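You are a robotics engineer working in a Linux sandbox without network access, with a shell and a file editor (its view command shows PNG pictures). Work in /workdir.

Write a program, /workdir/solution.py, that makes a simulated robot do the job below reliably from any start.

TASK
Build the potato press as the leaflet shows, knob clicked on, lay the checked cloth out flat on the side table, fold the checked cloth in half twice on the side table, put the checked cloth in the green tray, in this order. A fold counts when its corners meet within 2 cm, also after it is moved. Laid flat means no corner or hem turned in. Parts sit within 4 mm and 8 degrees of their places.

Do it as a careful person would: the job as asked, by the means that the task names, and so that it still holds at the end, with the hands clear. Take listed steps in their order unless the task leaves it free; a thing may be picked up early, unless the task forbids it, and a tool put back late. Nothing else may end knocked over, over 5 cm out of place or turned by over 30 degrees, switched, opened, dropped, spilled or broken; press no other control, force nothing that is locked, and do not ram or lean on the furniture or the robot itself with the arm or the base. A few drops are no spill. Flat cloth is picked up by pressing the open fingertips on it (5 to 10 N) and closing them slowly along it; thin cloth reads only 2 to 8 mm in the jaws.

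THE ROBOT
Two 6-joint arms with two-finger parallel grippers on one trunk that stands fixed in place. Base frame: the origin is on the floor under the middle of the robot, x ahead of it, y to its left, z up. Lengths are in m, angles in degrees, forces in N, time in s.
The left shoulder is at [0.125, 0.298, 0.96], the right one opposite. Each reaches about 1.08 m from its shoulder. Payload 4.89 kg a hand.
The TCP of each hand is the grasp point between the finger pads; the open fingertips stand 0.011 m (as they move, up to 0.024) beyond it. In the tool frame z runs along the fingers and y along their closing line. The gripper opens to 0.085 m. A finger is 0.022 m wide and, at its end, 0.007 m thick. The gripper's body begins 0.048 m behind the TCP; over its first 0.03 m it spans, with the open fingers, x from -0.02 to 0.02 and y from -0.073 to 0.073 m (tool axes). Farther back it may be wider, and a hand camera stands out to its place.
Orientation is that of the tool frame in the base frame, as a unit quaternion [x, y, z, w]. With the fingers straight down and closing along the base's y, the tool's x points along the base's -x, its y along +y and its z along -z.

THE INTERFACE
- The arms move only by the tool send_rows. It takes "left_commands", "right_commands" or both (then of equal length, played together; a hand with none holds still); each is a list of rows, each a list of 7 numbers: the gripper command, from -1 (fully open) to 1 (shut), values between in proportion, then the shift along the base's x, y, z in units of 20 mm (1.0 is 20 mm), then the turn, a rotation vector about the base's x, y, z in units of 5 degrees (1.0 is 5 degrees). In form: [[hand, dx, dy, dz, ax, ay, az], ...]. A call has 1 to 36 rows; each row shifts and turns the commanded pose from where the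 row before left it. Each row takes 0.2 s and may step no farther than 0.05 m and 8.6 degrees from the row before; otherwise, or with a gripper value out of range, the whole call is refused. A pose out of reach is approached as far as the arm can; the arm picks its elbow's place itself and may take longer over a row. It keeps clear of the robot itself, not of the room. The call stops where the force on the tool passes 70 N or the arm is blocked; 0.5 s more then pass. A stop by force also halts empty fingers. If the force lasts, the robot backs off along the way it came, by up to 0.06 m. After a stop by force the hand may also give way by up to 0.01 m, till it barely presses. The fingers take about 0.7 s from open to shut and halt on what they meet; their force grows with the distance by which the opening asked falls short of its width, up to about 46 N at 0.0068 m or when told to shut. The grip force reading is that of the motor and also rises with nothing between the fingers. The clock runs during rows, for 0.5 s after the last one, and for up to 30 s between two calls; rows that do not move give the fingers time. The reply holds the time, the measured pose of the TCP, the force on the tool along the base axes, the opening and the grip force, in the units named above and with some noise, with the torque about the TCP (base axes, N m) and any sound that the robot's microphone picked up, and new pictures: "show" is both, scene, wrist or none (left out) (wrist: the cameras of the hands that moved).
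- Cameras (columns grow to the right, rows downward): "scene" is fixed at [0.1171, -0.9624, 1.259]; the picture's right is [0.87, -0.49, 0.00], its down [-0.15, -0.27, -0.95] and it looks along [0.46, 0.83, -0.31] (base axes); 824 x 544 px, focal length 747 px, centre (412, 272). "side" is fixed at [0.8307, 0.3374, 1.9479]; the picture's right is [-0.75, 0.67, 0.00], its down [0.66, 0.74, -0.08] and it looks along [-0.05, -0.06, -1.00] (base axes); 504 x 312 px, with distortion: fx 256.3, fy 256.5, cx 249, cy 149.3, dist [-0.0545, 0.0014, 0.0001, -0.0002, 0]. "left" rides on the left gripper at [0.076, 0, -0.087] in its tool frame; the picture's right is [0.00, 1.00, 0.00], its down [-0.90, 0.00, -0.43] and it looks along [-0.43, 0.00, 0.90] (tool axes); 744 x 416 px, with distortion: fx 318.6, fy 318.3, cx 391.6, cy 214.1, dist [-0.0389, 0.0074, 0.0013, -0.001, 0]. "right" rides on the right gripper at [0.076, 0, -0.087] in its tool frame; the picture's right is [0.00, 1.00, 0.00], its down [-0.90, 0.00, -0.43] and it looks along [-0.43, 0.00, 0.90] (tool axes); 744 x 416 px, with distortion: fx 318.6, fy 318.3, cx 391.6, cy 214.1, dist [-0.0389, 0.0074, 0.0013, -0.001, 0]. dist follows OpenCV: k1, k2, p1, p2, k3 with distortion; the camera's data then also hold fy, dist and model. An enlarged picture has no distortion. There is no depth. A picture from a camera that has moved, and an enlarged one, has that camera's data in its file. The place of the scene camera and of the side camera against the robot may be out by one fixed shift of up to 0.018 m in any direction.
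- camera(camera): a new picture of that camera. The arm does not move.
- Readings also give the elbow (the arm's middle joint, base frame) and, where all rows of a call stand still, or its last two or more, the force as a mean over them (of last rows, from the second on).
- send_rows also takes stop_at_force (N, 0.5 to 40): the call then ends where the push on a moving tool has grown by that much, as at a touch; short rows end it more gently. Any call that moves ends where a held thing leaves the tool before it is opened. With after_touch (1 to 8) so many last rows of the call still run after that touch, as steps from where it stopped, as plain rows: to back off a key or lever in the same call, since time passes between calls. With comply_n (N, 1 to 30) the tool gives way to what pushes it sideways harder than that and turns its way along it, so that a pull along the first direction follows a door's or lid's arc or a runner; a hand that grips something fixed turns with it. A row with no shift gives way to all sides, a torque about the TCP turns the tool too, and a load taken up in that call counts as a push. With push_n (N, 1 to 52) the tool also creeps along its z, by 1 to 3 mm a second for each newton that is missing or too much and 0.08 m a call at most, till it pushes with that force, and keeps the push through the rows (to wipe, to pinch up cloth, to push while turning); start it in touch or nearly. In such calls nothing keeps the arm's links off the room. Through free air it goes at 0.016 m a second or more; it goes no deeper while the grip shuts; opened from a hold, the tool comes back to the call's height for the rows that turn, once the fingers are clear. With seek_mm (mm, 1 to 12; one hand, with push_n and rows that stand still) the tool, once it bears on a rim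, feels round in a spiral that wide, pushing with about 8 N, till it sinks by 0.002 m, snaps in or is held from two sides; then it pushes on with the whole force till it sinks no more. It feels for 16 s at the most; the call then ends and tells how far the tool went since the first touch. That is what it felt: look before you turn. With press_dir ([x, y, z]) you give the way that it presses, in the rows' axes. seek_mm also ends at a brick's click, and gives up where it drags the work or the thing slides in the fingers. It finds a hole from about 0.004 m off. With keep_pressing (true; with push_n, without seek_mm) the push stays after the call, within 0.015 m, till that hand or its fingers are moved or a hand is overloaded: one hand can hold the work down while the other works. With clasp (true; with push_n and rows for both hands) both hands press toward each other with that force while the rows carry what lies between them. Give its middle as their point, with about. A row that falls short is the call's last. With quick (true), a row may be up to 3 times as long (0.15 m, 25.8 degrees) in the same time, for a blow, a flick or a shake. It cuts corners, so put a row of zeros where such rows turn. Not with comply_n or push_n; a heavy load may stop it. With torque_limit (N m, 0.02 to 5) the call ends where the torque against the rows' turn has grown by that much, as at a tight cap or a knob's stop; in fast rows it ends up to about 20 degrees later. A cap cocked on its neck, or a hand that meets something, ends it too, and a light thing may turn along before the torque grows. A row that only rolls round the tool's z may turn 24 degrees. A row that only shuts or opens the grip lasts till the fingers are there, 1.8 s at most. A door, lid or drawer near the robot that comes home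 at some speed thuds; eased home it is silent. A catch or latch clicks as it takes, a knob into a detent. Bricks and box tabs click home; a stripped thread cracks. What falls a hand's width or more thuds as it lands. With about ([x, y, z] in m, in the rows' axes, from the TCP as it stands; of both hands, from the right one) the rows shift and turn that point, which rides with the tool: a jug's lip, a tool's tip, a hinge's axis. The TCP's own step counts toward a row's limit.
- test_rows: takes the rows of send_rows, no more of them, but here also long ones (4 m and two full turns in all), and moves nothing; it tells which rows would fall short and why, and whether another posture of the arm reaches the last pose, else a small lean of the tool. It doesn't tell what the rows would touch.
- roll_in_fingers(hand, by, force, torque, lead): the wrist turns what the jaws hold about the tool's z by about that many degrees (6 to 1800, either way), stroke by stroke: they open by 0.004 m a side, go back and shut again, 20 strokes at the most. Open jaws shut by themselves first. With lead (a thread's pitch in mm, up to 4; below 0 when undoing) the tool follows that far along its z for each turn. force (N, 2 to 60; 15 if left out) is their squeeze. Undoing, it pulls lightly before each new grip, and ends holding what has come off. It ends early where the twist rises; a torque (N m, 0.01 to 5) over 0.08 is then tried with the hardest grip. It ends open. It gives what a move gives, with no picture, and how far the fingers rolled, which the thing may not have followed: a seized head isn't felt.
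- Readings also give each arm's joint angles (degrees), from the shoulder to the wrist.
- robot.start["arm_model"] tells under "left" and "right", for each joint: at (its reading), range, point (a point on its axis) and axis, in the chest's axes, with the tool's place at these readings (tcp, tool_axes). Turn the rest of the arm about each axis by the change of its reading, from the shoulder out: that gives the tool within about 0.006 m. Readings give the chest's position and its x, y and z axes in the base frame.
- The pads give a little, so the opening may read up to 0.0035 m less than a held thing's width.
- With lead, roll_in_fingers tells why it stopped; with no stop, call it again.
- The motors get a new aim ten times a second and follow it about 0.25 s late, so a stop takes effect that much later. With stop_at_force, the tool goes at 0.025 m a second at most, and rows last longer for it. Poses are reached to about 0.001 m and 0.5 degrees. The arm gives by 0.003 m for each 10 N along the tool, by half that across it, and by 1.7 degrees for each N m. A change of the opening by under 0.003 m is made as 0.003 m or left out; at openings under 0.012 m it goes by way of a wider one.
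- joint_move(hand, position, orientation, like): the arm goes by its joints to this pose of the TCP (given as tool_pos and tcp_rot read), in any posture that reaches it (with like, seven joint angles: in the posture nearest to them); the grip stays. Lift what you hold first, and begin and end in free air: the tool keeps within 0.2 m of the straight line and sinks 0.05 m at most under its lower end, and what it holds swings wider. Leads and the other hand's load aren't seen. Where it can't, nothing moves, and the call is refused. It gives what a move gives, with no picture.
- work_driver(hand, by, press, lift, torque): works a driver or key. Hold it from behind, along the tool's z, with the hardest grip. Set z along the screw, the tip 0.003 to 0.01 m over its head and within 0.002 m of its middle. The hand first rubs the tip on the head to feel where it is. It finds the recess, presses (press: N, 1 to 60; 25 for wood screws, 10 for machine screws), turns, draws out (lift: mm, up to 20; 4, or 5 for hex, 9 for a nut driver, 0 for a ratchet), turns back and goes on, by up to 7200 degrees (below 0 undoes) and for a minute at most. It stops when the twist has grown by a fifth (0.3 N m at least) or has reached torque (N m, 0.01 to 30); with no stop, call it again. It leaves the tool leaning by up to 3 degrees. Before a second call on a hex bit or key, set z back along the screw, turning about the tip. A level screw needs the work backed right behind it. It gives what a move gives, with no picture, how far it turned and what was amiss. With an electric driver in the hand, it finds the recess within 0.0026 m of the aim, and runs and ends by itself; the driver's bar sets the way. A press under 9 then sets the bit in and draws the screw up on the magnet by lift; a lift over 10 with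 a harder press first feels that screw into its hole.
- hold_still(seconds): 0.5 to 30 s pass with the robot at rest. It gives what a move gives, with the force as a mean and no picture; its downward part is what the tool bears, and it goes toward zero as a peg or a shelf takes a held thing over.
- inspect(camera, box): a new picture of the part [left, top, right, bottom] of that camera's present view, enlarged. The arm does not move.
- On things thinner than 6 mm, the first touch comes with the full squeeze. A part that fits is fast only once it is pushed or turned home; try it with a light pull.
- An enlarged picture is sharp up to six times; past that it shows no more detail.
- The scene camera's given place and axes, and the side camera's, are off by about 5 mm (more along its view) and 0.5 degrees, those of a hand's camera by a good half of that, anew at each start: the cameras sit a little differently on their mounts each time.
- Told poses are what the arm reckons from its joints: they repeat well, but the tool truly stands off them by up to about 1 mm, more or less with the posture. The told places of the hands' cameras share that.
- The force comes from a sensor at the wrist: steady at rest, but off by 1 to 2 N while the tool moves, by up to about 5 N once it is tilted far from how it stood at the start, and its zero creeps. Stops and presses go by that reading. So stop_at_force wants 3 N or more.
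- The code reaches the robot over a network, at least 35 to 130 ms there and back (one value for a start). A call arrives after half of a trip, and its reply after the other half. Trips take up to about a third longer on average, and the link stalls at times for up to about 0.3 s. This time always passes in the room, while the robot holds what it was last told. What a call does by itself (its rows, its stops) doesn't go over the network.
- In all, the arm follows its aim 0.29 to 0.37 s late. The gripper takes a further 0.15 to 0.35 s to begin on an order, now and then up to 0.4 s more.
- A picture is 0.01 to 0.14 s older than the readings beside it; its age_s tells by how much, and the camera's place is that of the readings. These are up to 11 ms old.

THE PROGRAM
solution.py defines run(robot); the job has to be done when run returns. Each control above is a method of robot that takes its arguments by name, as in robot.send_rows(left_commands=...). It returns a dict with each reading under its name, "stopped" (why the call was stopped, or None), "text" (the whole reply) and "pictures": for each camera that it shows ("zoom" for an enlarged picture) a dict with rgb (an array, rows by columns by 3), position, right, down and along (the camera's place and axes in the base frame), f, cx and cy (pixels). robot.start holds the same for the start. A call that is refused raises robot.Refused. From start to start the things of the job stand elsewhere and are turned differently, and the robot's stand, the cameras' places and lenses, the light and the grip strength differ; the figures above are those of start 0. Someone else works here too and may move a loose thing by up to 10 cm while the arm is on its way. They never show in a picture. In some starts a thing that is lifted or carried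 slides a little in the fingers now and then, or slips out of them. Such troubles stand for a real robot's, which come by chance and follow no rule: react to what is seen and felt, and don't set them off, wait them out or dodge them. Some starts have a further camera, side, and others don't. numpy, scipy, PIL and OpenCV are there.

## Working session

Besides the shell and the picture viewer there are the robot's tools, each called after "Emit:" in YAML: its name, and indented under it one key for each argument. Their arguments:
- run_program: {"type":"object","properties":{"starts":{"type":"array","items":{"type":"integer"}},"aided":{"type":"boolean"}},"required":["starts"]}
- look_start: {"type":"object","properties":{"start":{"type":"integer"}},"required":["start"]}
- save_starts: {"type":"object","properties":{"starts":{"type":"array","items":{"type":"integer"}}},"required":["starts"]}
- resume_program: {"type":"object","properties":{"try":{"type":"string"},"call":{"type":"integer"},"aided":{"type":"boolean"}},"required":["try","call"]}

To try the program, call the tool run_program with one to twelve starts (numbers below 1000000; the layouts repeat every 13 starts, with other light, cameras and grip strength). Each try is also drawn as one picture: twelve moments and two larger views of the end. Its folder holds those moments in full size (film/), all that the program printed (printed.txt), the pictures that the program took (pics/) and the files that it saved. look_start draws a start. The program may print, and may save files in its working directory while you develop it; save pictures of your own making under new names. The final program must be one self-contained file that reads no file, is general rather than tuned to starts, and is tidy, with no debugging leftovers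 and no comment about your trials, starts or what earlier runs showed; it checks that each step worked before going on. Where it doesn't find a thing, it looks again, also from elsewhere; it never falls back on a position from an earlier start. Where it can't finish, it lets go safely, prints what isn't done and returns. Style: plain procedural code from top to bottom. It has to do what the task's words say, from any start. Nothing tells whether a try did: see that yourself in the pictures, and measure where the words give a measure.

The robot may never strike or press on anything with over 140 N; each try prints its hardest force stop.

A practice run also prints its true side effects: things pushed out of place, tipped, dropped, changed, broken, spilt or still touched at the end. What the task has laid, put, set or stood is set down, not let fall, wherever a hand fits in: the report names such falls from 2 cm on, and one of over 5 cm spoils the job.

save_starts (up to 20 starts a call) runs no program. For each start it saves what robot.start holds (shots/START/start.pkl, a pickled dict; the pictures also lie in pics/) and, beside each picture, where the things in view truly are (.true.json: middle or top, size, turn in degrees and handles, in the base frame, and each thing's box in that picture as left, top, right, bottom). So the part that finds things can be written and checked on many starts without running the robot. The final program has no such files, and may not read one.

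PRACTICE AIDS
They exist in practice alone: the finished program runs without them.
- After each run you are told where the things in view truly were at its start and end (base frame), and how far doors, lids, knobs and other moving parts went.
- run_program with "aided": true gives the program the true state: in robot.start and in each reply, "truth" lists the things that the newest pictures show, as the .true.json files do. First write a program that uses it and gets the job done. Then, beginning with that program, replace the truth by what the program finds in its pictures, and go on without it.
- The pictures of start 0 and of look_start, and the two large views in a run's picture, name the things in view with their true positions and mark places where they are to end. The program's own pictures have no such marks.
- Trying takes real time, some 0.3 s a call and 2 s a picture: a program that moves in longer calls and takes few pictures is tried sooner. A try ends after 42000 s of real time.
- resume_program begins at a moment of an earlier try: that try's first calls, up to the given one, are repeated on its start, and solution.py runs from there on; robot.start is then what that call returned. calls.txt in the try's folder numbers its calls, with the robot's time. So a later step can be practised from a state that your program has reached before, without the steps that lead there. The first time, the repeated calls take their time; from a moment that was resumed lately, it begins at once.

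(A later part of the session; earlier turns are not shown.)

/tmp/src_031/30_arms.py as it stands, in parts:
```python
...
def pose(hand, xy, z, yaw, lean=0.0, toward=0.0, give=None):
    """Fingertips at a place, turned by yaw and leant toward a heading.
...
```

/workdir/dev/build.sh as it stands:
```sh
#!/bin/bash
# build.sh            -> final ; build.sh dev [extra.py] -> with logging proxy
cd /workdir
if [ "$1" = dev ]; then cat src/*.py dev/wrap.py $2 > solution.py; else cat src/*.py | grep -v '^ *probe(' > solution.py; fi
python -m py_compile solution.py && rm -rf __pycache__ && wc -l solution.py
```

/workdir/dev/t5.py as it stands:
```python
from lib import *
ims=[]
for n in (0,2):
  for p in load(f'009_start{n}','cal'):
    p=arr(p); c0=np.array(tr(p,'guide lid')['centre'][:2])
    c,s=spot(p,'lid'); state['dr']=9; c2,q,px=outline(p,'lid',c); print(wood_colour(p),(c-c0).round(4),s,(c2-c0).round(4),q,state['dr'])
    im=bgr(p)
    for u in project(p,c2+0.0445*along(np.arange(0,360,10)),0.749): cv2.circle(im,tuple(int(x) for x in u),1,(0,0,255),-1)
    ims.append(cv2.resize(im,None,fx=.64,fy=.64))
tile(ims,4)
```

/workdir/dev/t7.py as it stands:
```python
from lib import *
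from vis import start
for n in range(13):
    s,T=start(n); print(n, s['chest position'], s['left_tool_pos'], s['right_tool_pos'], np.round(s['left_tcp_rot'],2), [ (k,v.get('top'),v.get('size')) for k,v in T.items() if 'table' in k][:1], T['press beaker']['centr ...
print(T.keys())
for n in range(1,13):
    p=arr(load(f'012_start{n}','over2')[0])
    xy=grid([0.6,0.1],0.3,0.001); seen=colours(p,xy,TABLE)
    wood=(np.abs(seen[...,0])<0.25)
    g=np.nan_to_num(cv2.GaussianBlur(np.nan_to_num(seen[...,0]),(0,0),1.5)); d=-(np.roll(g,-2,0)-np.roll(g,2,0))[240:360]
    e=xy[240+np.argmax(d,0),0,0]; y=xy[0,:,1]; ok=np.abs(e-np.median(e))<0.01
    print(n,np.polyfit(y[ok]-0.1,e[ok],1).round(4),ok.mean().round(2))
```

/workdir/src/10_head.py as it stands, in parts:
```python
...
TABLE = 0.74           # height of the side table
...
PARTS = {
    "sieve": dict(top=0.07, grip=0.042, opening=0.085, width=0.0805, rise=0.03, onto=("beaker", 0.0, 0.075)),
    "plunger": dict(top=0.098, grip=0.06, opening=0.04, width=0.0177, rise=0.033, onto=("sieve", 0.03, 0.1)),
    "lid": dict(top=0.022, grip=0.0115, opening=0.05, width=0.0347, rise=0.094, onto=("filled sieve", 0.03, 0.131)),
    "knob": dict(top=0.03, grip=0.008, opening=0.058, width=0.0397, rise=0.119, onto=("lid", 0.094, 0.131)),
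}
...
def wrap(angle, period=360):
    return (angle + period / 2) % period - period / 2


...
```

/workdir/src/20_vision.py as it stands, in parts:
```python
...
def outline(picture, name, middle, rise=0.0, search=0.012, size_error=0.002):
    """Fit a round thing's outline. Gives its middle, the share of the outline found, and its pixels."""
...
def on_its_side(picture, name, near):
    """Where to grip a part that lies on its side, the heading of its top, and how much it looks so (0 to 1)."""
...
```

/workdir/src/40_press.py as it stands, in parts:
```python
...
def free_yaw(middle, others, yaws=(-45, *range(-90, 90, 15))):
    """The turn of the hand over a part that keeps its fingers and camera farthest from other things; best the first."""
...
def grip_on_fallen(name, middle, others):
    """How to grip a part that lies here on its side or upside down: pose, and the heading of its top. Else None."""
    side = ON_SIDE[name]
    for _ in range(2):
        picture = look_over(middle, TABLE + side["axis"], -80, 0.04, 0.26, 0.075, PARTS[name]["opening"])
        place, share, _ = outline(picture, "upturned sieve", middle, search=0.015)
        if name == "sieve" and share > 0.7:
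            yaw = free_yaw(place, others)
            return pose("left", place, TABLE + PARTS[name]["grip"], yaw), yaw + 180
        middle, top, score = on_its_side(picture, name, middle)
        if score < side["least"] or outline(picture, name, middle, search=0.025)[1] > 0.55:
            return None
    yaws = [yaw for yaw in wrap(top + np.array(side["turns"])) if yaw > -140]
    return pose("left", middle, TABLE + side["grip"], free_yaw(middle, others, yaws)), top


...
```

```bash
cd /workdir && cat dev/wrap.py && cat /tmp/t7.py && cat dev/sum.py | head -60
```

```text
# ================================================================ dev only: logging proxy
import pickle as _pk, sys as _sys, os as _os, traceback as _tb, functools as _ft, warnings as _w
_D = dict(n=0, truth=None, depth=0, calls=0)
def log(*a):
    with open('log.txt', 'a') as f: f.write(' '.join(str(x) for x in a) + '\n')
def _r(v, k=1000): return str((np.array(v, float) * k).round().astype(int).tolist()).replace(' ', '')
def startno(): return int(_os.getcwd().split('start')[-1].split('_')[0])
def _true(name):
    for t in _D['truth'] or []:
        if t['name'] == name: return t
def _who():
    f = _sys._getframe(2); out = []
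    while f and f.f_code.co_name != '_solution_run':
        if not f.f_code.co_name.startswith(('_', '<')): out.append(f.f_code.co_name)
        f = f.f_back
    return out
def _cloth(tag):
    t = _true('checked cloth')
    if t and 'own_corners' in t: log('CLOTH', tag, t.get('lies_open'), _r(np.array(t['own_corners']) - [0, 0, .74]))
class _Proxy:
    def __init__(s, r): s._r = r; s.start = r.start; s.Refused = r.Refused
    def __getattr__(s, k):
        fn = getattr(s._r, k)
        def _call(**kw):
            r = fn(**kw); who = _who(); _D['calls'] += 1
            if k in ('camera', 'inspect'):
                _D['truth'] = r.get('truth'); _D['n'] += 1
                p = list(r['pictures'].values())[0]
                tag = _D.pop('tag', None) or '-'.join([w for w in who if w not in ('look', 'look_over', 'search', 'run', 'call')][:2]).replace('_', '')+('Z' if k == 'inspect' else '')
                _pk.dump(dict(p, truth=r.get('truth'), mount=state.get('mount'), edge=state.get('edge'), now={a: b for a, b in state['now'].items() if a not in ('pictures', 'truth', 'text')}), open(f"p{_D['n']:03d}_{tag}.pkl", 'wb'))
                log('  pic', _D['n'], tag, 'call', _D['calls'])
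                if 'findcloth' in tag and k == 'inspect': _cloth(tag)
            elif k == 'send_rows':
                hs = [h for h in HANDS if h + '_commands' in kw]
                odd = [l[:150] for l in r['text'].split('\n') if 'reach' in l or 'short' in l or 'meet' in l or 'heard' in l or 'felt' in l]
                log('  %.1f #%d' % (r['clock'], _D['calls']), '/'.join([w for w in who if w not in ('send', 'move', 'run', 'call')][:3]), len(kw[hs[0] + '_commands']),
                    *['%s %s F%s w%.1f' % (h[0], _r(np.array(r[h + '_tool_pos']) + Rotation.from_quat(r[h + '_tcp_rot']).apply([0, 0, TIP])), _r(r[h + '_force'], 1), 1000 * r[h + '_grip_width']) for h in hs],
                    ('STOP ' + r['stopped'][:110]) if r['stopped'] else '', ('ODD ' + str(odd)) if odd else '')
            return r
        return _call
def _trace(name, show=lambda v: ''):
    fn = globals()[name]
    @_ft.wraps(fn)
    def _w(*a, **k):
        try: v = fn(*a, **k)
        except Failed as e: log('FAIL', name, [x for x in a if isinstance(x, str)], e); raise
        log('OK', name, [x for x in a if isinstance(x, str)], show(v)); return v
    globals()[name] = _w
def _f(v): return np.round(v, 4).tolist() if v is not None else None
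for _n in ('take', 'put_on', 'sits_in_press', 'aim_at_press', 'click', 'lies_square', 'corners_of', 'corner_gaps', 'sides_of', 'front_edge', 'outmost_tip'): _trace(_n, lambda v: _f(np.array(v, float)) if v is not None else '')
for _n in ('build_press', 'make_room', 'lay_flat', 'fold_once', 'fold_again', 'put_in_tray', 'take_tips', 'take_corners', 'turn_round', 'draw_back', 'clamp', 'draw', 'draw_near', 'stand_up', 'fetch_from_tray', 'undo_pinch', 'spread', 'pinch', 'give_up_hold', 'put_back'):
    if _n in globals(): _trace(_n)
_trace('outline', lambda v: (_f(v[0]), round(v[1], 2))); _trace('spot', lambda v: (_f(v[0]), round(v[1], 2)))
_trace('mount_error', lambda v: (_f(v[0]), round(v[1], 5))); _trace('tray_in', lambda v: v and (_f(v[0]), round(v[1], 1)))
_trace('cloth_in', lambda v: round(v['area'] / CLOTH ** 2, 3))
def probe(name, *values):
    if values: log('VALUE', name, _r(values))
    for cam in PROBES.get(name, ()):
        _D['tag'] = name + cam[0]
        if cam == 'scene':
            if 'scene' not in _D: _D['scene'] = state['robot']._r.camera(camera='scene')['pictures']['scene']; _D['calls'] += 1
            c = _D['scene']; m = np.mean([tip(h) for h in HANDS if state['opening'][h] < 0.06] or [tip('right')], 0); m[2] = max(0.76, m[2] - 0.06); u = project(c, m[:2] + [0.04, 0], m[2]); s = 0.18 * c['f'] / ((m - c['position']) @ c['along'])
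            b = np.clip([u - [s, .6 * s], u + [s, .6 * s]], 0, c['rgb'].shape[1::-1]).astype(int).ravel().tolist()
            if b[2] > b[0] + 20 and b[3] > b[1] + 20: state['robot'].inspect(camera='scene', box=b)
            else: state['robot'].camera(camera='scene')
        else: state['robot'].camera(camera=cam)
    if name in PROBES: _cloth(name)
PROBES = dict(arched=('left',), f2hang=('left',), clamp0=('left',), clamp1=('left',), carry=('scene',), intray=('left',))
def restore(robot, d):
    state.update({"robot": robot, "now": robot.start, "opening": {h: (OPEN if robot.start[h + '_grip_width'] > .02 else 0.0) for h in HANDS}, "axis": None, "ruled out": [], "taken from": None,
                  "mount": np.array(d['mount']), "press": np.array(d['press']), "edge": d['edge']})
    state["camera"] = call("camera", camera="left")["pictures"]["left"], turn_of("left"), tcp("left")
    note_tray(np.array(d['tray']), d['heading']); state['one ridge'] = d.get('ridge', .0023)
_solution_run = run
def run(robot):
    try: (globals().get('experiment') or _solution_run)(_Proxy(robot))
    except Exception: log('CRASH', _tb.format_exc()); print('CRASH', _tb.format_exc()[-120:])
    log('END', state['now']['clock'])
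exec(open('/tmp/t5.py').read().split("for k in ('036'")[0])
print('lying',[round(S.outline(load('runs/030_start149/pics/036_zoom.png'),'upturned sieve',np.array([0.93,0.64]),search=.015)[1],2),round(S.outline(pk('runs/017_start88/p033_take-buildpressZ.pkl'),'upturned sieve',np.array([.85,.53]),search=.015)[1],2)])
sc=[]
for f in sorted(glob.glob('runs/029*/p*take*Z.pkl')):
    p=pk(f)
    for t in p['truth']:
        if t['name']=='press sieve' and abs(t['centre'][2]-.775)<.004 and np.linalg.norm(np.array(t['centre'][:2])-p['position'][:2])<.06:
            sc.append(round(S.outline(p,'upturned sieve',np.array(t['centre'][:2]),search=.015)[1],2))
print('upright',sc)
"""sum.py RUN [starts] : compact summary"""
import sys,glob,re,numpy as np
run=sys.argv[1]; sel=sys.argv[2].split(',') if len(sys.argv)>2 else None
for d in sorted(glob.glob(f'/workdir/runs/{run}_*'),key=lambda d:int(d.split('start')[-1].split('_')[0])):
    n=d.split('start')[-1]
    if sel and n not in sel: continue
    out=[]
    for l in open(d+'/log.txt'):
        if l.startswith('CLOTH'):
            t=l.split(); c=np.array(eval(t[3])); tag=t[1].replace('findcloth-','').replace('Z','')
            if tag=='layflat': out.append('| L%s'%t[2]+(':'+','.join(map(str,c[:,2])) if float(t[2])>.9 else ''))
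            elif tag in('foldonce',):
                o=np.argsort(c[:,0]); f=lambda a,b:(lambda v:'%d,%d,%d'%tuple(v))((c[a]-c[b])*(1 if c[a,2]>=c[b,2] else -1)); out.append('| %s[%s %s]'%(tag[:5],f(*o[:2]),f(*o[2:])))
            elif tag in ('foldagain','putintray'):
                D=np.linalg.norm(c[:,None]-c,axis=2).max()
                out.append('| %s=%d(%d,%d,%d)'%(tag,D,*np.ptp(c,axis=0)))
        elif re.search(r'set_fingers/(pinch|clamp)/\S+ 1 ',l) and l.startswith('  ') and 'pic' not in l:
            out.append(l.split()[2].split('/')[1][0]+'w'+','.join(re.findall(r' w([\d.]+)',l)))
        elif l.startswith('FAIL') and not re.match(r'FAIL (pinch|build|lay_flat)',l): out.append('<'+l.split()[1]+':'+l.split(']',1)[1].strip()[-24:][:24]+'>' if 'stopped' not in l else '<'+l.split()[1]+':'+l.split('):')[1][:22]+'>')
        elif l.startswith('VALUE'): out.append(l.split()[2])
        elif l.startswith('OK fetch'): out.append('fetch')
        elif l.startswith('OK turn_round'): out.append('turn')
        elif l.startswith('OK draw_back'): out.append('back')
        elif l.startswith('OK draw '): out.append('draw')
        elif l.startswith('CRASH'): out.append('CRASH')
    print(n,' '.join(out))
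```

```bash
cd /workdir && python - <<'E'
p='src/40_press.py'
s=open(p).read()
old=s[s.index('        place, share, _ = outline(picture, "upturned sieve"'):s.index('    yaws = [yaw for yaw in wrap(top')]
new='''        if outline(picture, name, middle, search=0.025)[1] > 0.55:
            return None
        place, share, _ = outline(picture, "upturned sieve", middle, search=0.015)
        if name == "sieve" and share > 0.7:
            yaw = free_yaw(place, others)
            return pose("left", place, TABLE + PARTS[name]["grip"], yaw), yaw + 180
        middle, top, score = on_its_side(picture, name, middle)
        if score < side["least"]:
            return None
'''
s=s.replace(old,new)
open(p,'w').write(s)
E
sed -n '/^def grip_on_fallen/,/^def stand_up/p' src/40_press.py; dev/build.sh dev dev/x_tip.py
```

```text
def grip_on_fallen(name, middle, others):
    """How to grip a part that lies here on its side or upside down: pose, and the heading of its top. Else None."""
    side = ON_SIDE[name]
    for _ in range(2):
        picture = look_over(middle, TABLE + side["axis"], -80, 0.04, 0.26, 0.075, PARTS[name]["opening"])
        if outline(picture, name, middle, search=0.025)[1] > 0.55:
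            return None
        place, share, _ = outline(picture, "upturned sieve", middle, search=0.015)
        if name == "sieve" and share > 0.7:
            yaw = free_yaw(place, others)
            return pose("left", place, TABLE + PARTS[name]["grip"], yaw), yaw + 180
        middle, top, score = on_its_side(picture, name, middle)
        if score < side["least"]:
            return None
    yaws = [yaw for yaw in wrap(top + np.array(side["turns"])) if yaw > -140]
    return pose("left", middle, TABLE + side["grip"], free_yaw(middle, others, yaws)), top


def stand_up(name, grasp, top, others):
1409 solution.py
```

Emit:
run_program:
  starts: [1,2,3,4,5,6,7,8,9,10,11,12]
  aided: true

```text
start 1: the program ran to its end; ended at 343 s after 175 calls; force stops 0; side effects: none; picture: runs/032_start1/film.png
truly, at the start (base frame, m): press beaker middle [0.867, 0.509, 0.777], turned 35.0 degrees; press sieve middle [0.884, 0.685, 0.775], turned -173.0 degrees; press plunger middle [0.764, 0.662, 0.789], turned 48.0 degrees; guide lid middle [0.738, 0.516, 0.751], turned -85.0 degrees; press knob middle [0.851, 0.386, 0.755], turned 57.0 degrees; checked cloth middle [0.905, 0.208, 0.76], its own corners [[0.807, 0.223, 0.75], [0.872, 0.165, 0.741], [0.994, 0.139, 0.741], [0.984, 0.364, 0.747]], 32% lying open; cloth tray top [0.868, -0.178, 0.744], turned -65.0 degrees; green tray middle [0.868, -0.178, 0.752], turned -65.0 degrees
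truly, at the end (base frame, m): press beaker middle [0.867, 0.509, 0.777], turned 35.0 degrees; press sieve middle [0.867, 0.509, 0.805], turned 152.0 degrees; press plunger middle [0.866, 0.509, 0.822], turned 13.0 degrees; guide lid middle [0.866, 0.509, 0.845], turned -120.0 degrees; press knob middle [0.866, 0.509, 0.873], turned 48.0 degrees; checked cloth middle [0.905, 0.208, 0.76], its own corners [[0.807, 0.223, 0.75], [0.872, 0.165, 0.741], [0.994, 0.139, 0.741], [0.984, 0.364, 0.747]], 32% lying open; side table top [0.895, 0.2, 0.74], turned -90.0 degrees; cloth tray top [0.868, -0.178, 0.744], turned -65.0 degrees; potato press leaflet middle [1.073, 0.608, 0.873], turned -88.0 degrees; green tray middle [0.868, -0.178, 0.752], turned -65.0 degrees
truly, parts that move: door lever turns from 0 (shut) to 40 (open) degrees: -0 at the start, -0 to -0 on the way, -0 at the end

start 2: the program ran to its end; ended at 451 s after 261 calls; force stops 0; side effects: press knob on the floor; picture: runs/032_start2/film.png
truly, at the start (base frame, m): press beaker middle [0.781, 0.367, 0.777], turned -83.0 degrees; press sieve middle [0.876, 0.505, 0.775], turned -29.0 degrees; press plunger middle [0.739, 0.72, 0.789], turned -128.0 degrees; guide lid middle [0.718, 0.555, 0.751], turned -119.0 degrees; press knob middle [0.642, 0.39, 0.755], turned -62.0 degrees; checked cloth middle [0.922, 0.186, 0.76], its own corners [[0.837, 0.208, 0.761], [0.894, 0.136, 0.741], [1.01, 0.121, 0.741], [0.974, 0.35, 0.741]], 29% lying open; side table top [0.895, 0.2, 0.74], turned -90.0 degrees; cloth tray top [0.865, -0.165, 0.744], turned -71.0 degrees; green tray middle [0.865, -0.165, 0.752], turned -71.0 degrees
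truly, at the end (base frame, m): press beaker middle [0.781, 0.367, 0.777], turned -83.0 degrees; press sieve middle [0.782, 0.366, 0.805], turned -67.0 degrees; press plunger middle [0.781, 0.367, 0.822], turned -160.0 degrees; guide lid middle [0.781, 0.367, 0.845], turned -154.0 degrees; press knob middle [0.751, 0.185, 0.018], turned 112.0 degrees; checked cloth middle [0.922, 0.186, 0.76], its own corners [[0.837, 0.208, 0.761], [0.894, 0.136, 0.741], [1.01, 0.121, 0.741], [0.974, 0.35, 0.741]], 29% lying open; side table top [0.895, 0.2, 0.74], turned -90.0 degrees; cloth tray top [0.865, -0.165, 0.744], turned -71.0 degrees; green tray middle [0.865, -0.165, 0.752], turned -71.0 degrees
truly, parts that move: door lever turns from 0 (shut) to 40 (open) degrees: -0 at the start, -0 to -0 on the way, -0 at the end
the knob is not to be seen

start 3: the program ran to its end; ended at 379 s after 231 calls; force stops 0; side effects: none; picture: runs/032_start3/film.png
truly, at the start (base frame, m): press beaker middle [0.817, 0.53, 0.777], turned 169.0 degrees; press sieve middle [0.876, 0.699, 0.775], turned 37.0 degrees; press plunger middle [0.726, 0.694, 0.789], turned 96.0 degrees; guide lid middle [0.646, 0.539, 0.751], turned -51.0 degrees; press knob middle [0.812, 0.414, 0.755], turned -63.0 degrees; checked cloth middle [0.887, 0.206, 0.762], its own corners [[0.796, 0.22, 0.749], [0.854, 0.148, 0.741], [0.96, 0.128, 0.741], [0.965, 0.355, 0.762]], 29% lying open; cloth tray top [0.848, -0.153, 0.744], turned -117.0 degrees; green tray middle [0.848, -0.153, 0.752], turned -117.0 degrees
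truly, at the end (base frame, m): press beaker middle [0.818, 0.534, 0.777], turned 167.0 degrees; press sieve middle [0.818, 0.534, 0.805], turned -1.0 degrees; press plunger middle [0.818, 0.535, 0.822], turned 63.0 degrees; guide lid middle [0.818, 0.535, 0.845], turned -86.0 degrees; press knob middle [0.631, 0.29, 0.755], turned -21.0 degrees; checked cloth middle [0.887, 0.206, 0.762], its own corners [[0.796, 0.22, 0.749], [0.854, 0.148, 0.741], [0.96, 0.128, 0.741], [0.965, 0.355, 0.762]], 29% lying open; cloth tray top [0.848, -0.153, 0.744], turned -117.0 degrees; green tray middle [0.848, -0.153, 0.752], turned -117.0 degrees
truly, parts that move: door lever turns from 0 (shut) to 40 (open) degrees: -0 at the start, -0 to -0 on the way, -0 at the end
the knob has moved

start 4: the program ran to its end; ended at 307 s after 170 calls; force stops 0; side effects: none; picture: runs/032_start4/film.png
truly, at the start (base frame, m): press beaker middle [0.765, 0.409, 0.777], turned 36.0 degrees; press sieve middle [0.895, 0.638, 0.775], turned -49.0 degrees; press plunger middle [0.773, 0.607, 0.789], turned 89.0 degrees; guide lid middle [0.663, 0.624, 0.751], turned -162.0 degrees; press knob middle [0.652, 0.451, 0.755], turned 24.0 degrees; checked cloth middle [0.819, 0.182, 0.76], its own corners [[0.744, 0.226, 0.741], [0.78, 0.135, 0.741], [0.916, 0.113, 0.741], [0.9, 0.333, 0.741]], 31% lying open; side table top [0.895, 0.2, 0.74], turned -90.0 degrees; cloth tray top [0.889, -0.061, 0.744], turned -97.0 degrees; door lever middle [0.489, 0.972, 1.021], turned to -0.0 degrees (shut 0.0, open 40.0); green tray middle [0.889, -0.061, 0.752], turned -97.0 degrees
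truly, at the end (base frame, m): press beaker middle [0.765, 0.408, 0.777], turned 36.0 degrees; press sieve middle [0.767, 0.408, 0.805], turned -87.0 degrees; press plunger middle [0.768, 0.409, 0.822], turned 69.0 degrees; guide lid middle [0.767, 0.409, 0.845], turned 163.0 degrees; press knob middle [0.768, 0.409, 0.873], turned 76.0 degrees; checked cloth middle [0.819, 0.182, 0.76], its own corners [[0.744, 0.226, 0.741], [0.78, 0.135, 0.741], [0.916, 0.113, 0.741], [0.9, 0.333, 0.741]], 31% lying open; side table top [0.895, 0.2, 0.74], turned -90.0 degrees; cloth tray top [0.889, -0.061, 0.744], turned -97.0 degrees; potato press leaflet middle [1.084, 0.605, 0.873], turned -90.0 degrees
truly, parts that move: door lever turns from 0 (shut) to 40 (open) degrees: -0 at the start, -0 to -0 on the way, -0 at the end

start 5: the program ran to its end; ended at 358 s after 233 calls; force stops 0; side effects: none; picture: runs/032_start5/film.png
truly, at the start (base frame, m): press beaker middle [0.765, 0.416, 0.777], turned -2.0 degrees; press sieve middle [0.872, 0.634, 0.775], turned -108.0 degrees; press plunger middle [0.683, 0.685, 0.789], turned -19.0 degrees; guide lid middle [0.737, 0.556, 0.751], turned -87.0 degrees; press knob middle [0.665, 0.354, 0.755], turned -13.0 degrees; checked cloth middle [0.857, 0.148, 0.759], its own corners [[0.764, 0.157, 0.75], [0.812, 0.087, 0.741], [0.938, 0.07, 0.741], [0.903, 0.309, 0.741]], 28% lying open; side table top [0.895, 0.2, 0.74], turned -90.0 degrees; cloth tray top [0.894, -0.114, 0.744], turned -99.0 degrees
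truly, at the end (base frame, m): press beaker middle [0.766, 0.416, 0.777], turned -2.0 degrees; press sieve middle [0.766, 0.416, 0.805], turned -143.0 degrees; press plunger middle [0.766, 0.416, 0.822], turned -11.0 degrees; guide lid middle [0.766, 0.415, 0.845], turned -122.0 degrees; press knob middle [0.734, 0.356, 0.755], turned -134.0 degrees; checked cloth middle [0.857, 0.148, 0.759], its own corners [[0.764, 0.157, 0.75], [0.812, 0.087, 0.741], [0.938, 0.07, 0.741], [0.903, 0.309, 0.741]], 28% lying open; side table top [0.895, 0.2, 0.74], turned -90.0 degrees; cloth tray top [0.894, -0.114, 0.744], turned -99.0 degrees; potato press leaflet middle [1.073, 0.53, 0.873], turned -90.0 degrees
the knob has moved

start 6: the program ran to its end; ended at 315 s after 170 calls; force stops 0; side effects: none; picture: runs/032_start6/film.png
truly, at the start (base frame, m): press beaker middle [0.797, 0.457, 0.777], turned -80.0 degrees; press sieve middle [0.877, 0.641, 0.775], turned -85.0 degrees; press plunger middle [0.697, 0.701, 0.789], turned 137.0 degrees; guide lid middle [0.657, 0.551, 0.751], turned -46.0 degrees; press knob middle [0.67, 0.332, 0.755], turned -8.0 degrees; checked cloth middle [0.827, 0.215, 0.76], its own corners [[0.733, 0.242, 0.746], [0.798, 0.165, 0.741], [0.935, 0.163, 0.741], [0.826, 0.347, 0.741]], 27% lying open; side table top [0.895, 0.25, 0.74], turned -90.0 degrees; cloth tray top [0.792, -0.116, 0.744], turned -65.0 degrees
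truly, at the end (base frame, m): press beaker middle [0.797, 0.457, 0.777], turned -80.0 degrees; press sieve middle [0.796, 0.457, 0.805], turned -115.0 degrees; press plunger middle [0.797, 0.457, 0.822], turned 140.0 degrees; guide lid middle [0.796, 0.457, 0.845], turned -85.0 degrees; press knob middle [0.797, 0.457, 0.873], turned 82.0 degrees; checked cloth middle [0.827, 0.215, 0.76], its own corners [[0.733, 0.242, 0.746], [0.798, 0.165, 0.741], [0.935, 0.163, 0.741], [0.826, 0.347, 0.741]], 27% lying open; side table top [0.895, 0.25, 0.74], turned -90.0 degrees; cloth tray top [0.792, -0.116, 0.744], turned -65.0 degrees; potato press leaflet middle [1.084, 0.655, 0.873], turned -90.0 degrees; green tray middle [0.792, -0.116, 0.752], turned -65.0 degrees
truly, parts that move: door lever turns from 0 (shut) to 40 (open) degrees: -0 at the start, -0 to -0 on the way, -0 at the end

start 7: the program ran to its end; ended at 292 s after 157 calls; force stops 0; side effects: none; picture: runs/032_start7/film.png
truly, at the start (base frame, m): press beaker middle [0.867, 0.447, 0.777], turned -80.0 degrees; press sieve middle [0.904, 0.587, 0.775], turned -84.0 degrees; press plunger middle [0.79, 0.657, 0.789], turned -11.0 degrees; guide lid middle [0.74, 0.393, 0.751], turned 11.0 degrees; press knob middle [0.657, 0.511, 0.755], turned 64.0 degrees; checked cloth middle [0.847, 0.15, 0.765], its own corners [[0.778, 0.184, 0.741], [0.834, 0.091, 0.741], [0.926, 0.085, 0.741], [0.846, 0.266, 0.764]], 18% lying open; cloth tray top [0.826, -0.07, 0.744], turned -104.0 degrees; green tray middle [0.826, -0.07, 0.752], turned -104.0 degrees
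truly, at the end (base frame, m): press beaker middle [0.867, 0.447, 0.777], turned -80.0 degrees; press sieve middle [0.867, 0.446, 0.805], turned -89.0 degrees; press plunger middle [0.868, 0.446, 0.822], turned -46.0 degrees; guide lid middle [0.867, 0.445, 0.845], turned -114.0 degrees; press knob middle [0.868, 0.446, 0.873], turned 115.0 degrees; checked cloth middle [0.847, 0.15, 0.765], its own corners [[0.778, 0.184, 0.741], [0.834, 0.091, 0.741], [0.926, 0.085, 0.741], [0.846, 0.266, 0.764]], 18% lying open; side table top [0.895, 0.2, 0.74], turned -90.0 degrees; cloth tray top [0.826, -0.07, 0.744], turned -104.0 degrees; potato press leaflet middle [1.084, 0.605, 0.873], turned -90.0 degrees; green tray middle [0.826, -0.07, 0.752], turned -104.0 degrees
truly, parts that move: door lever turns from 0 (shut) to 40 (open) degrees: -0 at the start, -0 to -0 on the way, -0 at the end

start 8: the program ran to its end; ended at 327 s after 175 calls; force stops 0; side effects: none; picture: runs/032_start8/film.png
truly, at the start (base frame, m): press beaker middle [0.9, 0.45, 0.777], turned -45.0 degrees; press sieve middle [0.899, 0.63, 0.775], turned -164.0 degrees; press plunger middle [0.696, 0.642, 0.789], turned 173.0 degrees; guide lid middle [0.69, 0.422, 0.751], turned 70.0 degrees; press knob middle [0.789, 0.468, 0.755], turned 10.0 degrees; checked cloth middle [0.862, 0.168, 0.761], its own corners [[0.777, 0.213, 0.752], [0.827, 0.123, 0.741], [0.923, 0.07, 0.741], [0.964, 0.298, 0.741]], 30% lying open; side table top [0.895, 0.2, 0.74], turned -90.0 degrees; cloth tray top [0.858, -0.165, 0.744], turned -116.0 degrees; door lever middle [0.489, 0.972, 1.021], turned to -0.0 degrees (shut 0.0, open 40.0)
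truly, at the end (base frame, m): press beaker middle [0.9, 0.45, 0.777], turned -45.0 degrees; press sieve middle [0.902, 0.45, 0.805], turned 161.0 degrees; press plunger middle [0.903, 0.451, 0.822], turned 138.0 degrees; guide lid middle [0.903, 0.451, 0.845], turned -26.0 degrees; press knob middle [0.903, 0.451, 0.873], turned 86.0 degrees; checked cloth middle [0.862, 0.168, 0.761], its own corners [[0.777, 0.213, 0.752], [0.827, 0.123, 0.741], [0.923, 0.07, 0.741], [0.964, 0.298, 0.741]], 30% lying open; side table top [0.895, 0.2, 0.74], turned -90.0 degrees; cloth tray top [0.858, -0.165, 0.744], turned -116.0 degrees; potato press leaflet middle [1.084, 0.605, 0.873], turned -90.0 degrees; green tray middle [0.858, -0.165, 0.752], turned -116.0 degrees
truly, parts that move: door lever turns from 0 (shut) to 40 (open) degrees: -0 at the start, -0 to -0 on the way, -0 at the end

start 9: the program ran to its end; ended at 346 s after 175 calls; force stops 0; side effects: none; picture: runs/032_start9/film.png
truly, at the start (base frame, m): press beaker middle [0.878, 0.494, 0.777], turned -58.0 degrees; press sieve middle [0.882, 0.663, 0.775], turned -1.0 degrees; press plunger middle [0.745, 0.585, 0.789], turned -90.0 degrees; guide lid middle [0.708, 0.346, 0.751], turned 179.0 degrees; press knob middle [0.666, 0.676, 0.755], turned -113.0 degrees; checked cloth middle [0.828, 0.141, 0.762], its own corners [[0.738, 0.175, 0.748], [0.795, 0.091, 0.741], [0.908, 0.054, 0.741], [0.908, 0.291, 0.741]], 31% lying open; side table top [0.895, 0.2, 0.74], turned -90.0 degrees; cloth tray top [0.839, -0.081, 0.744], turned -94.0 degrees; green tray middle [0.839, -0.081, 0.752], turned -94.0 degrees
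truly, at the end (base frame, m): press beaker middle [0.88, 0.493, 0.777], turned -58.0 degrees; press sieve middle [0.88, 0.492, 0.805], turned 10.0 degrees; press plunger middle [0.881, 0.492, 0.822], turned -156.0 degrees; guide lid middle [0.881, 0.491, 0.845], turned 144.0 degrees; press knob middle [0.881, 0.492, 0.873], turned 5.0 degrees; checked cloth middle [0.828, 0.141, 0.762], its own corners [[0.738, 0.175, 0.748], [0.795, 0.091, 0.741], [0.908, 0.054, 0.741], [0.908, 0.291, 0.741]], 31% lying open; side table top [0.895, 0.2, 0.74], turned -90.0 degrees; cloth tray top [0.839, -0.081, 0.744], turned -94.0 degrees; potato press leaflet middle [1.074, 0.603, 0.873], turned -91.0 degrees
truly, parts that move: door lever turns from 0 (shut) to 40 (open) degrees: -0 at the start, -0 to -0 on the way, -0 at the end

start 10: the program ran to its end; ended at 341 s after 231 calls; force stops 0; side effects: none; picture: runs/032_start10/film.png
truly, at the start (base frame, m): press beaker middle [0.886, 0.443, 0.777], turned -88.0 degrees; press sieve middle [0.908, 0.598, 0.775], turned -135.0 degrees; press plunger middle [0.776, 0.543, 0.789], turned -99.0 degrees; guide lid middle [0.714, 0.41, 0.751], turned -15.0 degrees; press knob middle [0.66, 0.645, 0.755], turned -79.0 degrees; checked cloth middle [0.907, 0.173, 0.76], its own corners [[0.812, 0.186, 0.741], [0.896, 0.115, 0.741], [1.013, 0.124, 0.741], [0.911, 0.348, 0.741]], 35% lying open; side table top [0.895, 0.2, 0.74], turned -90.0 degrees; cloth tray top [0.891, -0.086, 0.744], turned -99.0 degrees
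truly, at the end (base frame, m): press beaker middle [0.886, 0.443, 0.777], turned -88.0 degrees; press sieve middle [0.886, 0.442, 0.805], turned 178.0 degrees; press plunger middle [0.886, 0.443, 0.822], turned -119.0 degrees; guide lid middle [0.887, 0.443, 0.845], turned -50.0 degrees; press knob middle [0.828, 0.373, 0.755], turned 46.0 degrees; checked cloth middle [0.907, 0.173, 0.76], its own corners [[0.812, 0.186, 0.741], [0.896, 0.115, 0.741], [1.013, 0.124, 0.741], [0.911, 0.348, 0.741]], 35% lying open; side table top [0.895, 0.2, 0.74], turned -90.0 degrees; cloth tray top [0.891, -0.086, 0.744], turned -99.0 degrees; potato press leaflet middle [1.084, 0.605, 0.873], turned -90.0 degrees
truly, parts that move: door lever turns from 0 (shut) to 40 (open) degrees: -0 at the start, -0 to -0 on the way, -0 at the end
the knob has moved

start 11: the program ran to its end; ended at 340 s after 221 calls; force stops 0; side effects: none; picture: runs/032_start11/film.png
truly, at the start (base frame, m): press beaker middle [0.678, 0.304, 0.777], turned 115.0 degrees; press sieve middle [0.895, 0.58, 0.775], turned 109.0 degrees; press plunger middle [0.684, 0.686, 0.789], turned -166.0 degrees; guide lid middle [0.745, 0.504, 0.751], turned -92.0 degrees; press knob middle [0.765, 0.403, 0.755], turned -91.0 degrees; checked cloth middle [0.868, 0.136, 0.762], its own corners [[0.776, 0.176, 0.741], [0.844, 0.078, 0.741], [0.947, 0.069, 0.741], [0.884, 0.293, 0.741]], 30% lying open; side table top [0.895, 0.2, 0.74], turned -90.0 degrees; cloth tray top [0.838, -0.102, 0.744], turned -120.0 degrees; green tray middle [0.838, -0.102, 0.752], turned -120.0 degrees
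truly, at the end (base frame, m): press beaker middle [0.675, 0.301, 0.777], turned 115.0 degrees; press sieve middle [0.675, 0.301, 0.805], turned 70.0 degrees; press plunger middle [0.675, 0.302, 0.822], turned 159.0 degrees; guide lid middle [0.676, 0.302, 0.845], turned -82.0 degrees; press knob middle [0.692, 0.404, 0.755], turned -18.0 degrees; checked cloth middle [0.868, 0.136, 0.762], its own corners [[0.776, 0.176, 0.741], [0.844, 0.078, 0.741], [0.947, 0.069, 0.741], [0.884, 0.293, 0.741]], 30% lying open; side table top [0.895, 0.2, 0.74], turned -90.0 degrees; cloth tray top [0.838, -0.102, 0.744], turned -120.0 degrees; potato press leaflet middle [1.084, 0.605, 0.873], turned -90.0 degrees; green tray middle [0.838, -0.102, 0.752], turned -120.0 degrees
truly, parts that move: door lever turns from 0 (shut) to 40 (open) degrees: -0 at the start, -0 to -0 on the way, -0 at the end
the knob has moved

start 12: the program ran to its end; ended at 290 s after 156 calls; force stops 0; side effects: none; picture: runs/032_start12/film.png
truly, at the start (base frame, m): press beaker middle [0.874, 0.477, 0.777], turned -55.0 degrees; press sieve middle [0.862, 0.625, 0.775], turned -125.0 degrees; press plunger middle [0.718, 0.646, 0.789], turned -44.0 degrees; guide lid middle [0.717, 0.504, 0.751], turned -90.0 degrees; press knob middle [0.673, 0.352, 0.755], turned 111.0 degrees; checked cloth middle [0.818, 0.135, 0.766], its own corners [[0.751, 0.177, 0.748], [0.785, 0.082, 0.741], [0.913, 0.059, 0.744], [0.792, 0.207, 0.78]], 19% lying open; side table top [0.895, 0.2, 0.74], turned -90.0 degrees; cloth tray top [0.925, -0.111, 0.744], turned -69.0 degrees
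truly, at the end (base frame, m): press beaker middle [0.874, 0.477, 0.777], turned -55.0 degrees; press sieve middle [0.874, 0.477, 0.805], turned -140.0 degrees; press plunger middle [0.875, 0.477, 0.822], turned -73.0 degrees; guide lid middle [0.875, 0.477, 0.845], turned -125.0 degrees; press knob middle [0.875, 0.477, 0.873], turned -179.0 degrees; checked cloth middle [0.818, 0.135, 0.766], its own corners [[0.751, 0.177, 0.748], [0.785, 0.082, 0.741], [0.913, 0.059, 0.744], [0.792, 0.207, 0.78]], 19% lying open; side table top [0.895, 0.2, 0.74], turned -90.0 degrees; cloth tray top [0.925, -0.111, 0.744], turned -69.0 degrees; potato press leaflet middle [1.074, 0.608, 0.873], turned -89.0 degrees
truly, parts that move: door lever turns from 0 (shut) to 40 (open) degrees: -0 at the start, -0 to -0 on the way, -0 at the end
```

```bash
cd /workdir && for s in 1 2 3 4 5 6 7 8 9 10 11 12; do echo "== $s"; grep -E '^(LAID|UPTURNED|TURNED|LAYFAIL|BUILD|FAIL|OK stand_up|OK grip_on_fallen|CRASH)' runs/032_start$s/log.txt | cut -c1-110 | uniq -c | sed 's/^ *//' | tr '\n' ';' | sed 's/1 //g' | cut -c1-900; echo; done
```

```text
== 1
LAYFAIL sieve an arm fell short of its aim;LAID knob [664,129] 232 0.94 76;TURNED knob 85;BUILD;OK grip_on_fallen ['knob'] ([0.8543, 0.4281, 0.748], 84);OK stand_up ['knob'] ;FAIL take ['knob'] the knob does not stand where it was seen;OK grip_on_fallen ['knob'] ([0.6627, 0.1394, 0.748], 52);OK stand_up ['knob'] ;FAIL take ['knob'] the knob does not stand where it was seen;

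== 2
LAYFAIL sieve stopped in row 5 (left hand): the held thing left the tool; the commanded pose is now the measur;LAID knob [675,128] 240 0.94 76;LAYFAIL knob stopped in row 9 (left hand): the held thing left the tool; the commanded pose is now the measure;BUILD;OK grip_on_fallen ['knob'] ([0.7316, 0.1396, 0.748], 264);FAIL stand_up ['knob'] stopped in row 18 (left hand): the held thing left the tool; the commanded pose is now ;FAIL take ['knob'] stopped in row 18 (left hand): the held thing left the tool; the commanded pose is now the ;FAIL build_press [] the knob is not to be seen;

== 3
LAYFAIL sieve an arm fell short of its aim;LAID knob [673,127] 240 0.94 74;TURNED knob 25;BUILD;OK grip_on_fallen ['knob'] ([0.8052, 0.4553, 0.748], 20);FAIL stand_up ['knob'] stopped in row 26 (left hand): the held thing left the tool; the commanded pose is now ;FAIL take ['knob'] stopped in row 26 (left hand): the held thing left the tool; the commanded pose is now the ;1FAIL take ['knob'] the knob has moved;FAIL build_press [] the knob has moved;

== 4
LAYFAIL sieve an arm fell short of its aim;LAID knob [670,127] 240 0.94 76;TURNED knob 170;BUILD;FAIL aim_at_press ['sieve'] stopped in row 6 (left hand): the held thing left the tool; the commanded pose is ;FAIL put_on ['sieve'] stopped in row 6 (left hand): the held thing left the tool; the commanded pose is now th;OK grip_on_fallen ['knob'] ([0.6557, 0.4493, 0.748], 172);OK stand_up ['knob'] ;FAIL take ['knob'] the knob does not stand where it was seen;

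== 5
LAYFAIL sieve an arm fell short of its aim;LAID knob [672,126] 240 0.94 74;TURNED knob -10;BUILD;FAIL take ['plunger'] the plunger has moved;12 FAIL take ['knob'] the knob has moved;FAIL build_press [] the knob has moved;

== 6
LAYFAIL sieve an arm fell short of its aim;LAID knob [663,130] 232 0.94 74;TURNED knob 115;BUILD;FAIL aim_at_press ['plunger'] stopped in row 6 (left hand): the held thing left the tool; the commanded pose i;FAIL put_on ['plunger'] stopped in row 6 (left hand): the held thing left the tool; the commanded pose is now ;OK grip_on_fallen ['knob'] ([0.6689, 0.3302, 0.748], 112);OK stand_up ['knob'] ;FAIL take ['knob'] the knob does not stand where it was seen;

== 7
LAYFAIL sieve an arm fell short of its aim;LAID knob [665,130] 232 0.94 74;TURNED knob -70;BUILD;OK grip_on_fallen ['knob'] ([0.7946, 0.4807, 0.748], 296);OK stand_up ['knob'] ;FAIL take ['knob'] the knob does not stand where it was seen;

== 8
LAYFAIL sieve an arm fell short of its aim;LAID knob [666,132] 232 0.94 75;TURNED knob 50;BUILD;OK grip_on_fallen ['knob'] ([0.7924, 0.4698, 0.748], 44);OK stand_up ['knob'] ;FAIL take ['knob'] the knob does not stand where it was seen;OK grip_on_fallen ['knob'] ([0.6649, 0.1421, 0.748], 52);OK stand_up ['knob'] ;FAIL take ['knob'] the knob does not stand where it was seen;

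== 9
LAYFAIL sieve an arm fell short of its aim;LAID knob [665,129] 232 0.94 74;TURNED knob -135;BUILD;OK grip_on_fallen ['knob'] ([0.804, 0.5625, 0.748], 228);OK stand_up ['knob'] ;FAIL take ['knob'] the knob does not stand where it was seen;OK grip_on_fallen ['knob'] ([0.6633, 0.1388, 0.748], 52);OK stand_up ['knob'] ;FAIL take ['knob'] the knob does not stand where it was seen;

== 10
LAYFAIL sieve an arm fell short of its aim;LAID knob [667,131] 232 0.94 74;LAYFAIL knob stopped in row 7 (left hand): the held thing left the tool; the commanded pose is now the measure;BUILD;OK grip_on_fallen ['knob'] ([0.7928, 0.3082, 0.748], 236);FAIL stand_up ['knob'] stopped in row 5 (left hand): the held thing left the tool; the commanded pose is now t;FAIL take ['knob'] stopped in row 5 (left hand): the held thing left the tool; the commanded pose is now the m;1FAIL take ['knob'] the knob has moved;FAIL build_press [] the knob has moved;

== 11
LAYFAIL sieve stopped in row 6 (left hand): the held thing left the tool; the commanded pose is now the measur;LAID knob [672,127] 240 0.94 74;TURNED knob 145;BUILD;12 FAIL take ['knob'] the knob has moved;FAIL build_press [] the knob has moved;

== 12
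LAYFAIL sieve an arm fell short of its aim;LAID knob [667,127] 236 0.94 74;TURNED knob -40;BUILD;OK grip_on_fallen ['knob'] ([0.6707, 0.3522, 0.748], 316);OK stand_up ['knob'] ;FAIL take ['knob'] the knob does not stand where it was seen;
```

```bash
cd /workdir && awk '/OK take/{f=1} f{print} /LAYFAIL/{exit}' runs/032_start1/log.txt | cut -c1-330; echo; awk '/OK take/{f=1} f{print} /LAYFAIL/{exit}' runs/032_start8/log.txt | cut -c1-330; echo; for s in 2 3 10; do echo == $s; grep -B8 -m1 'FAIL stand_up' runs/032_start$s/log.txt | cut -c1-220; done
```

```text
OK take ['sieve'] 0.0413
  40.9 #25 experiment 36 l [678,140,936] F[1,1,-1] w80.3  
  42.7 #26 experiment 10 l [678,140,935] F[1,0,-1] w80.3  ODD ["left hand out of reach, approached as far as the arm can: row 5 (row 5: the arm would meet the robot's body; short by 0.003 m and 8.0 degrees)"]
LAYFAIL sieve an arm fell short of its aim

OK take ['sieve'] 0.042
  39.2 #25 experiment 36 l [679,140,935] F[1,-1,-2] w80.6  
  40.9 #26 experiment 10 l [678,139,935] F[0,-1,-1] w80.6  ODD ["left hand out of reach, approached as far as the arm can: row 5 (row 5: the arm would meet the robot's body; short by 0.003 m and 8.0 degrees)"]
LAYFAIL sieve an arm fell short of its aim

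== 2
OK outline ['upturned sieve'] ([0.7341, 0.1379], 0.27)
OK on_its_side ['knob'] ([0.7316, 0.1396], 264, 0.94)
OK grip_on_fallen ['knob'] ([0.7316, 0.1396, 0.748], 264)
  197.6 #122 stand_up/take/build_press 25 l [732,140,824] F[0,0,0] w58.1  
  201.3 #123 grip_at/stand_up/take 8 l [732,140,747] F[0,1,0] w58.1  
  203.5 #124 set_fingers/grip_at/stand_up 1 l [732,140,747] F[0,1,0] w39.8  
  211.5 #125 stand_up/take/build_press 36 l [663,679,905] F[0,1,-1] w39.4  
  215.5 #126 stand_up/take/build_press 30 l [663,679,905] F[0,1,1] w0.0 STOP stopped in row 18 (left hand): the held thing left the tool; the commanded pose is now the measured one ODD ['heard: thud']
FAIL stand_up ['knob'] stopped in row 18 (left hand): the held thing left the tool; the commanded pose is now the measured one
== 3
OK outline ['knob'] ([0.798, 0.4541], 0.41)
OK outline ['upturned sieve'] ([0.8139, 0.4609], 0.37)
OK on_its_side ['knob'] ([0.8052, 0.4553], 20, 0.88)
OK grip_on_fallen ['knob'] ([0.8052, 0.4553, 0.748], 20)
  230.2 #127 stand_up/take/build_press 28 l [806,455,824] F[1,0,0] w58.3  
  234.1 #128 grip_at/stand_up/take 8 l [805,455,748] F[1,0,0] w58.3  
  235.6 #129 set_fingers/grip_at/stand_up 1 l [805,455,748] F[0,0,1] w30.0  
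  241.4 #130 stand_up/take/build_press 36 l [716,257,905] F[1,1,1] w0.0 STOP stopped in row 26 (left hand): the held thing left the tool; the commanded pose is now the measured one ODD ['heard: thud']
FAIL stand_up ['knob'] stopped in row 26 (left hand): the held thing left the tool; the commanded pose is now the measured one
== 10
OK outline ['knob'] ([0.7955, 0.3161], 0.0)
OK outline ['upturned sieve'] ([0.7864, 0.3124], 0.2)
OK on_its_side ['knob'] ([0.7928, 0.3082], 236, 0.95)
OK grip_on_fallen ['knob'] ([0.7928, 0.3082, 0.748], 236)
  207.5 #126 stand_up/take/build_press 21 l [793,308,824] F[0,0,1] w58.0  
  211.2 #127 grip_at/stand_up/take 8 l [792,308,748] F[0,0,1] w58.0  
  213.2 #128 set_fingers/grip_at/stand_up 1 l [792,308,748] F[0,0,1] w39.5  
  214.7 #129 stand_up/take/build_press 36 l [793,309,850] F[0,0,-1] w0.0 STOP stopped in row 5 (left hand): the held thing left the tool; the commanded pose is now the measured one 
FAIL stand_up ['knob'] stopped in row 5 (left hand): the held thing left the tool; the commanded pose is now the measured one
```

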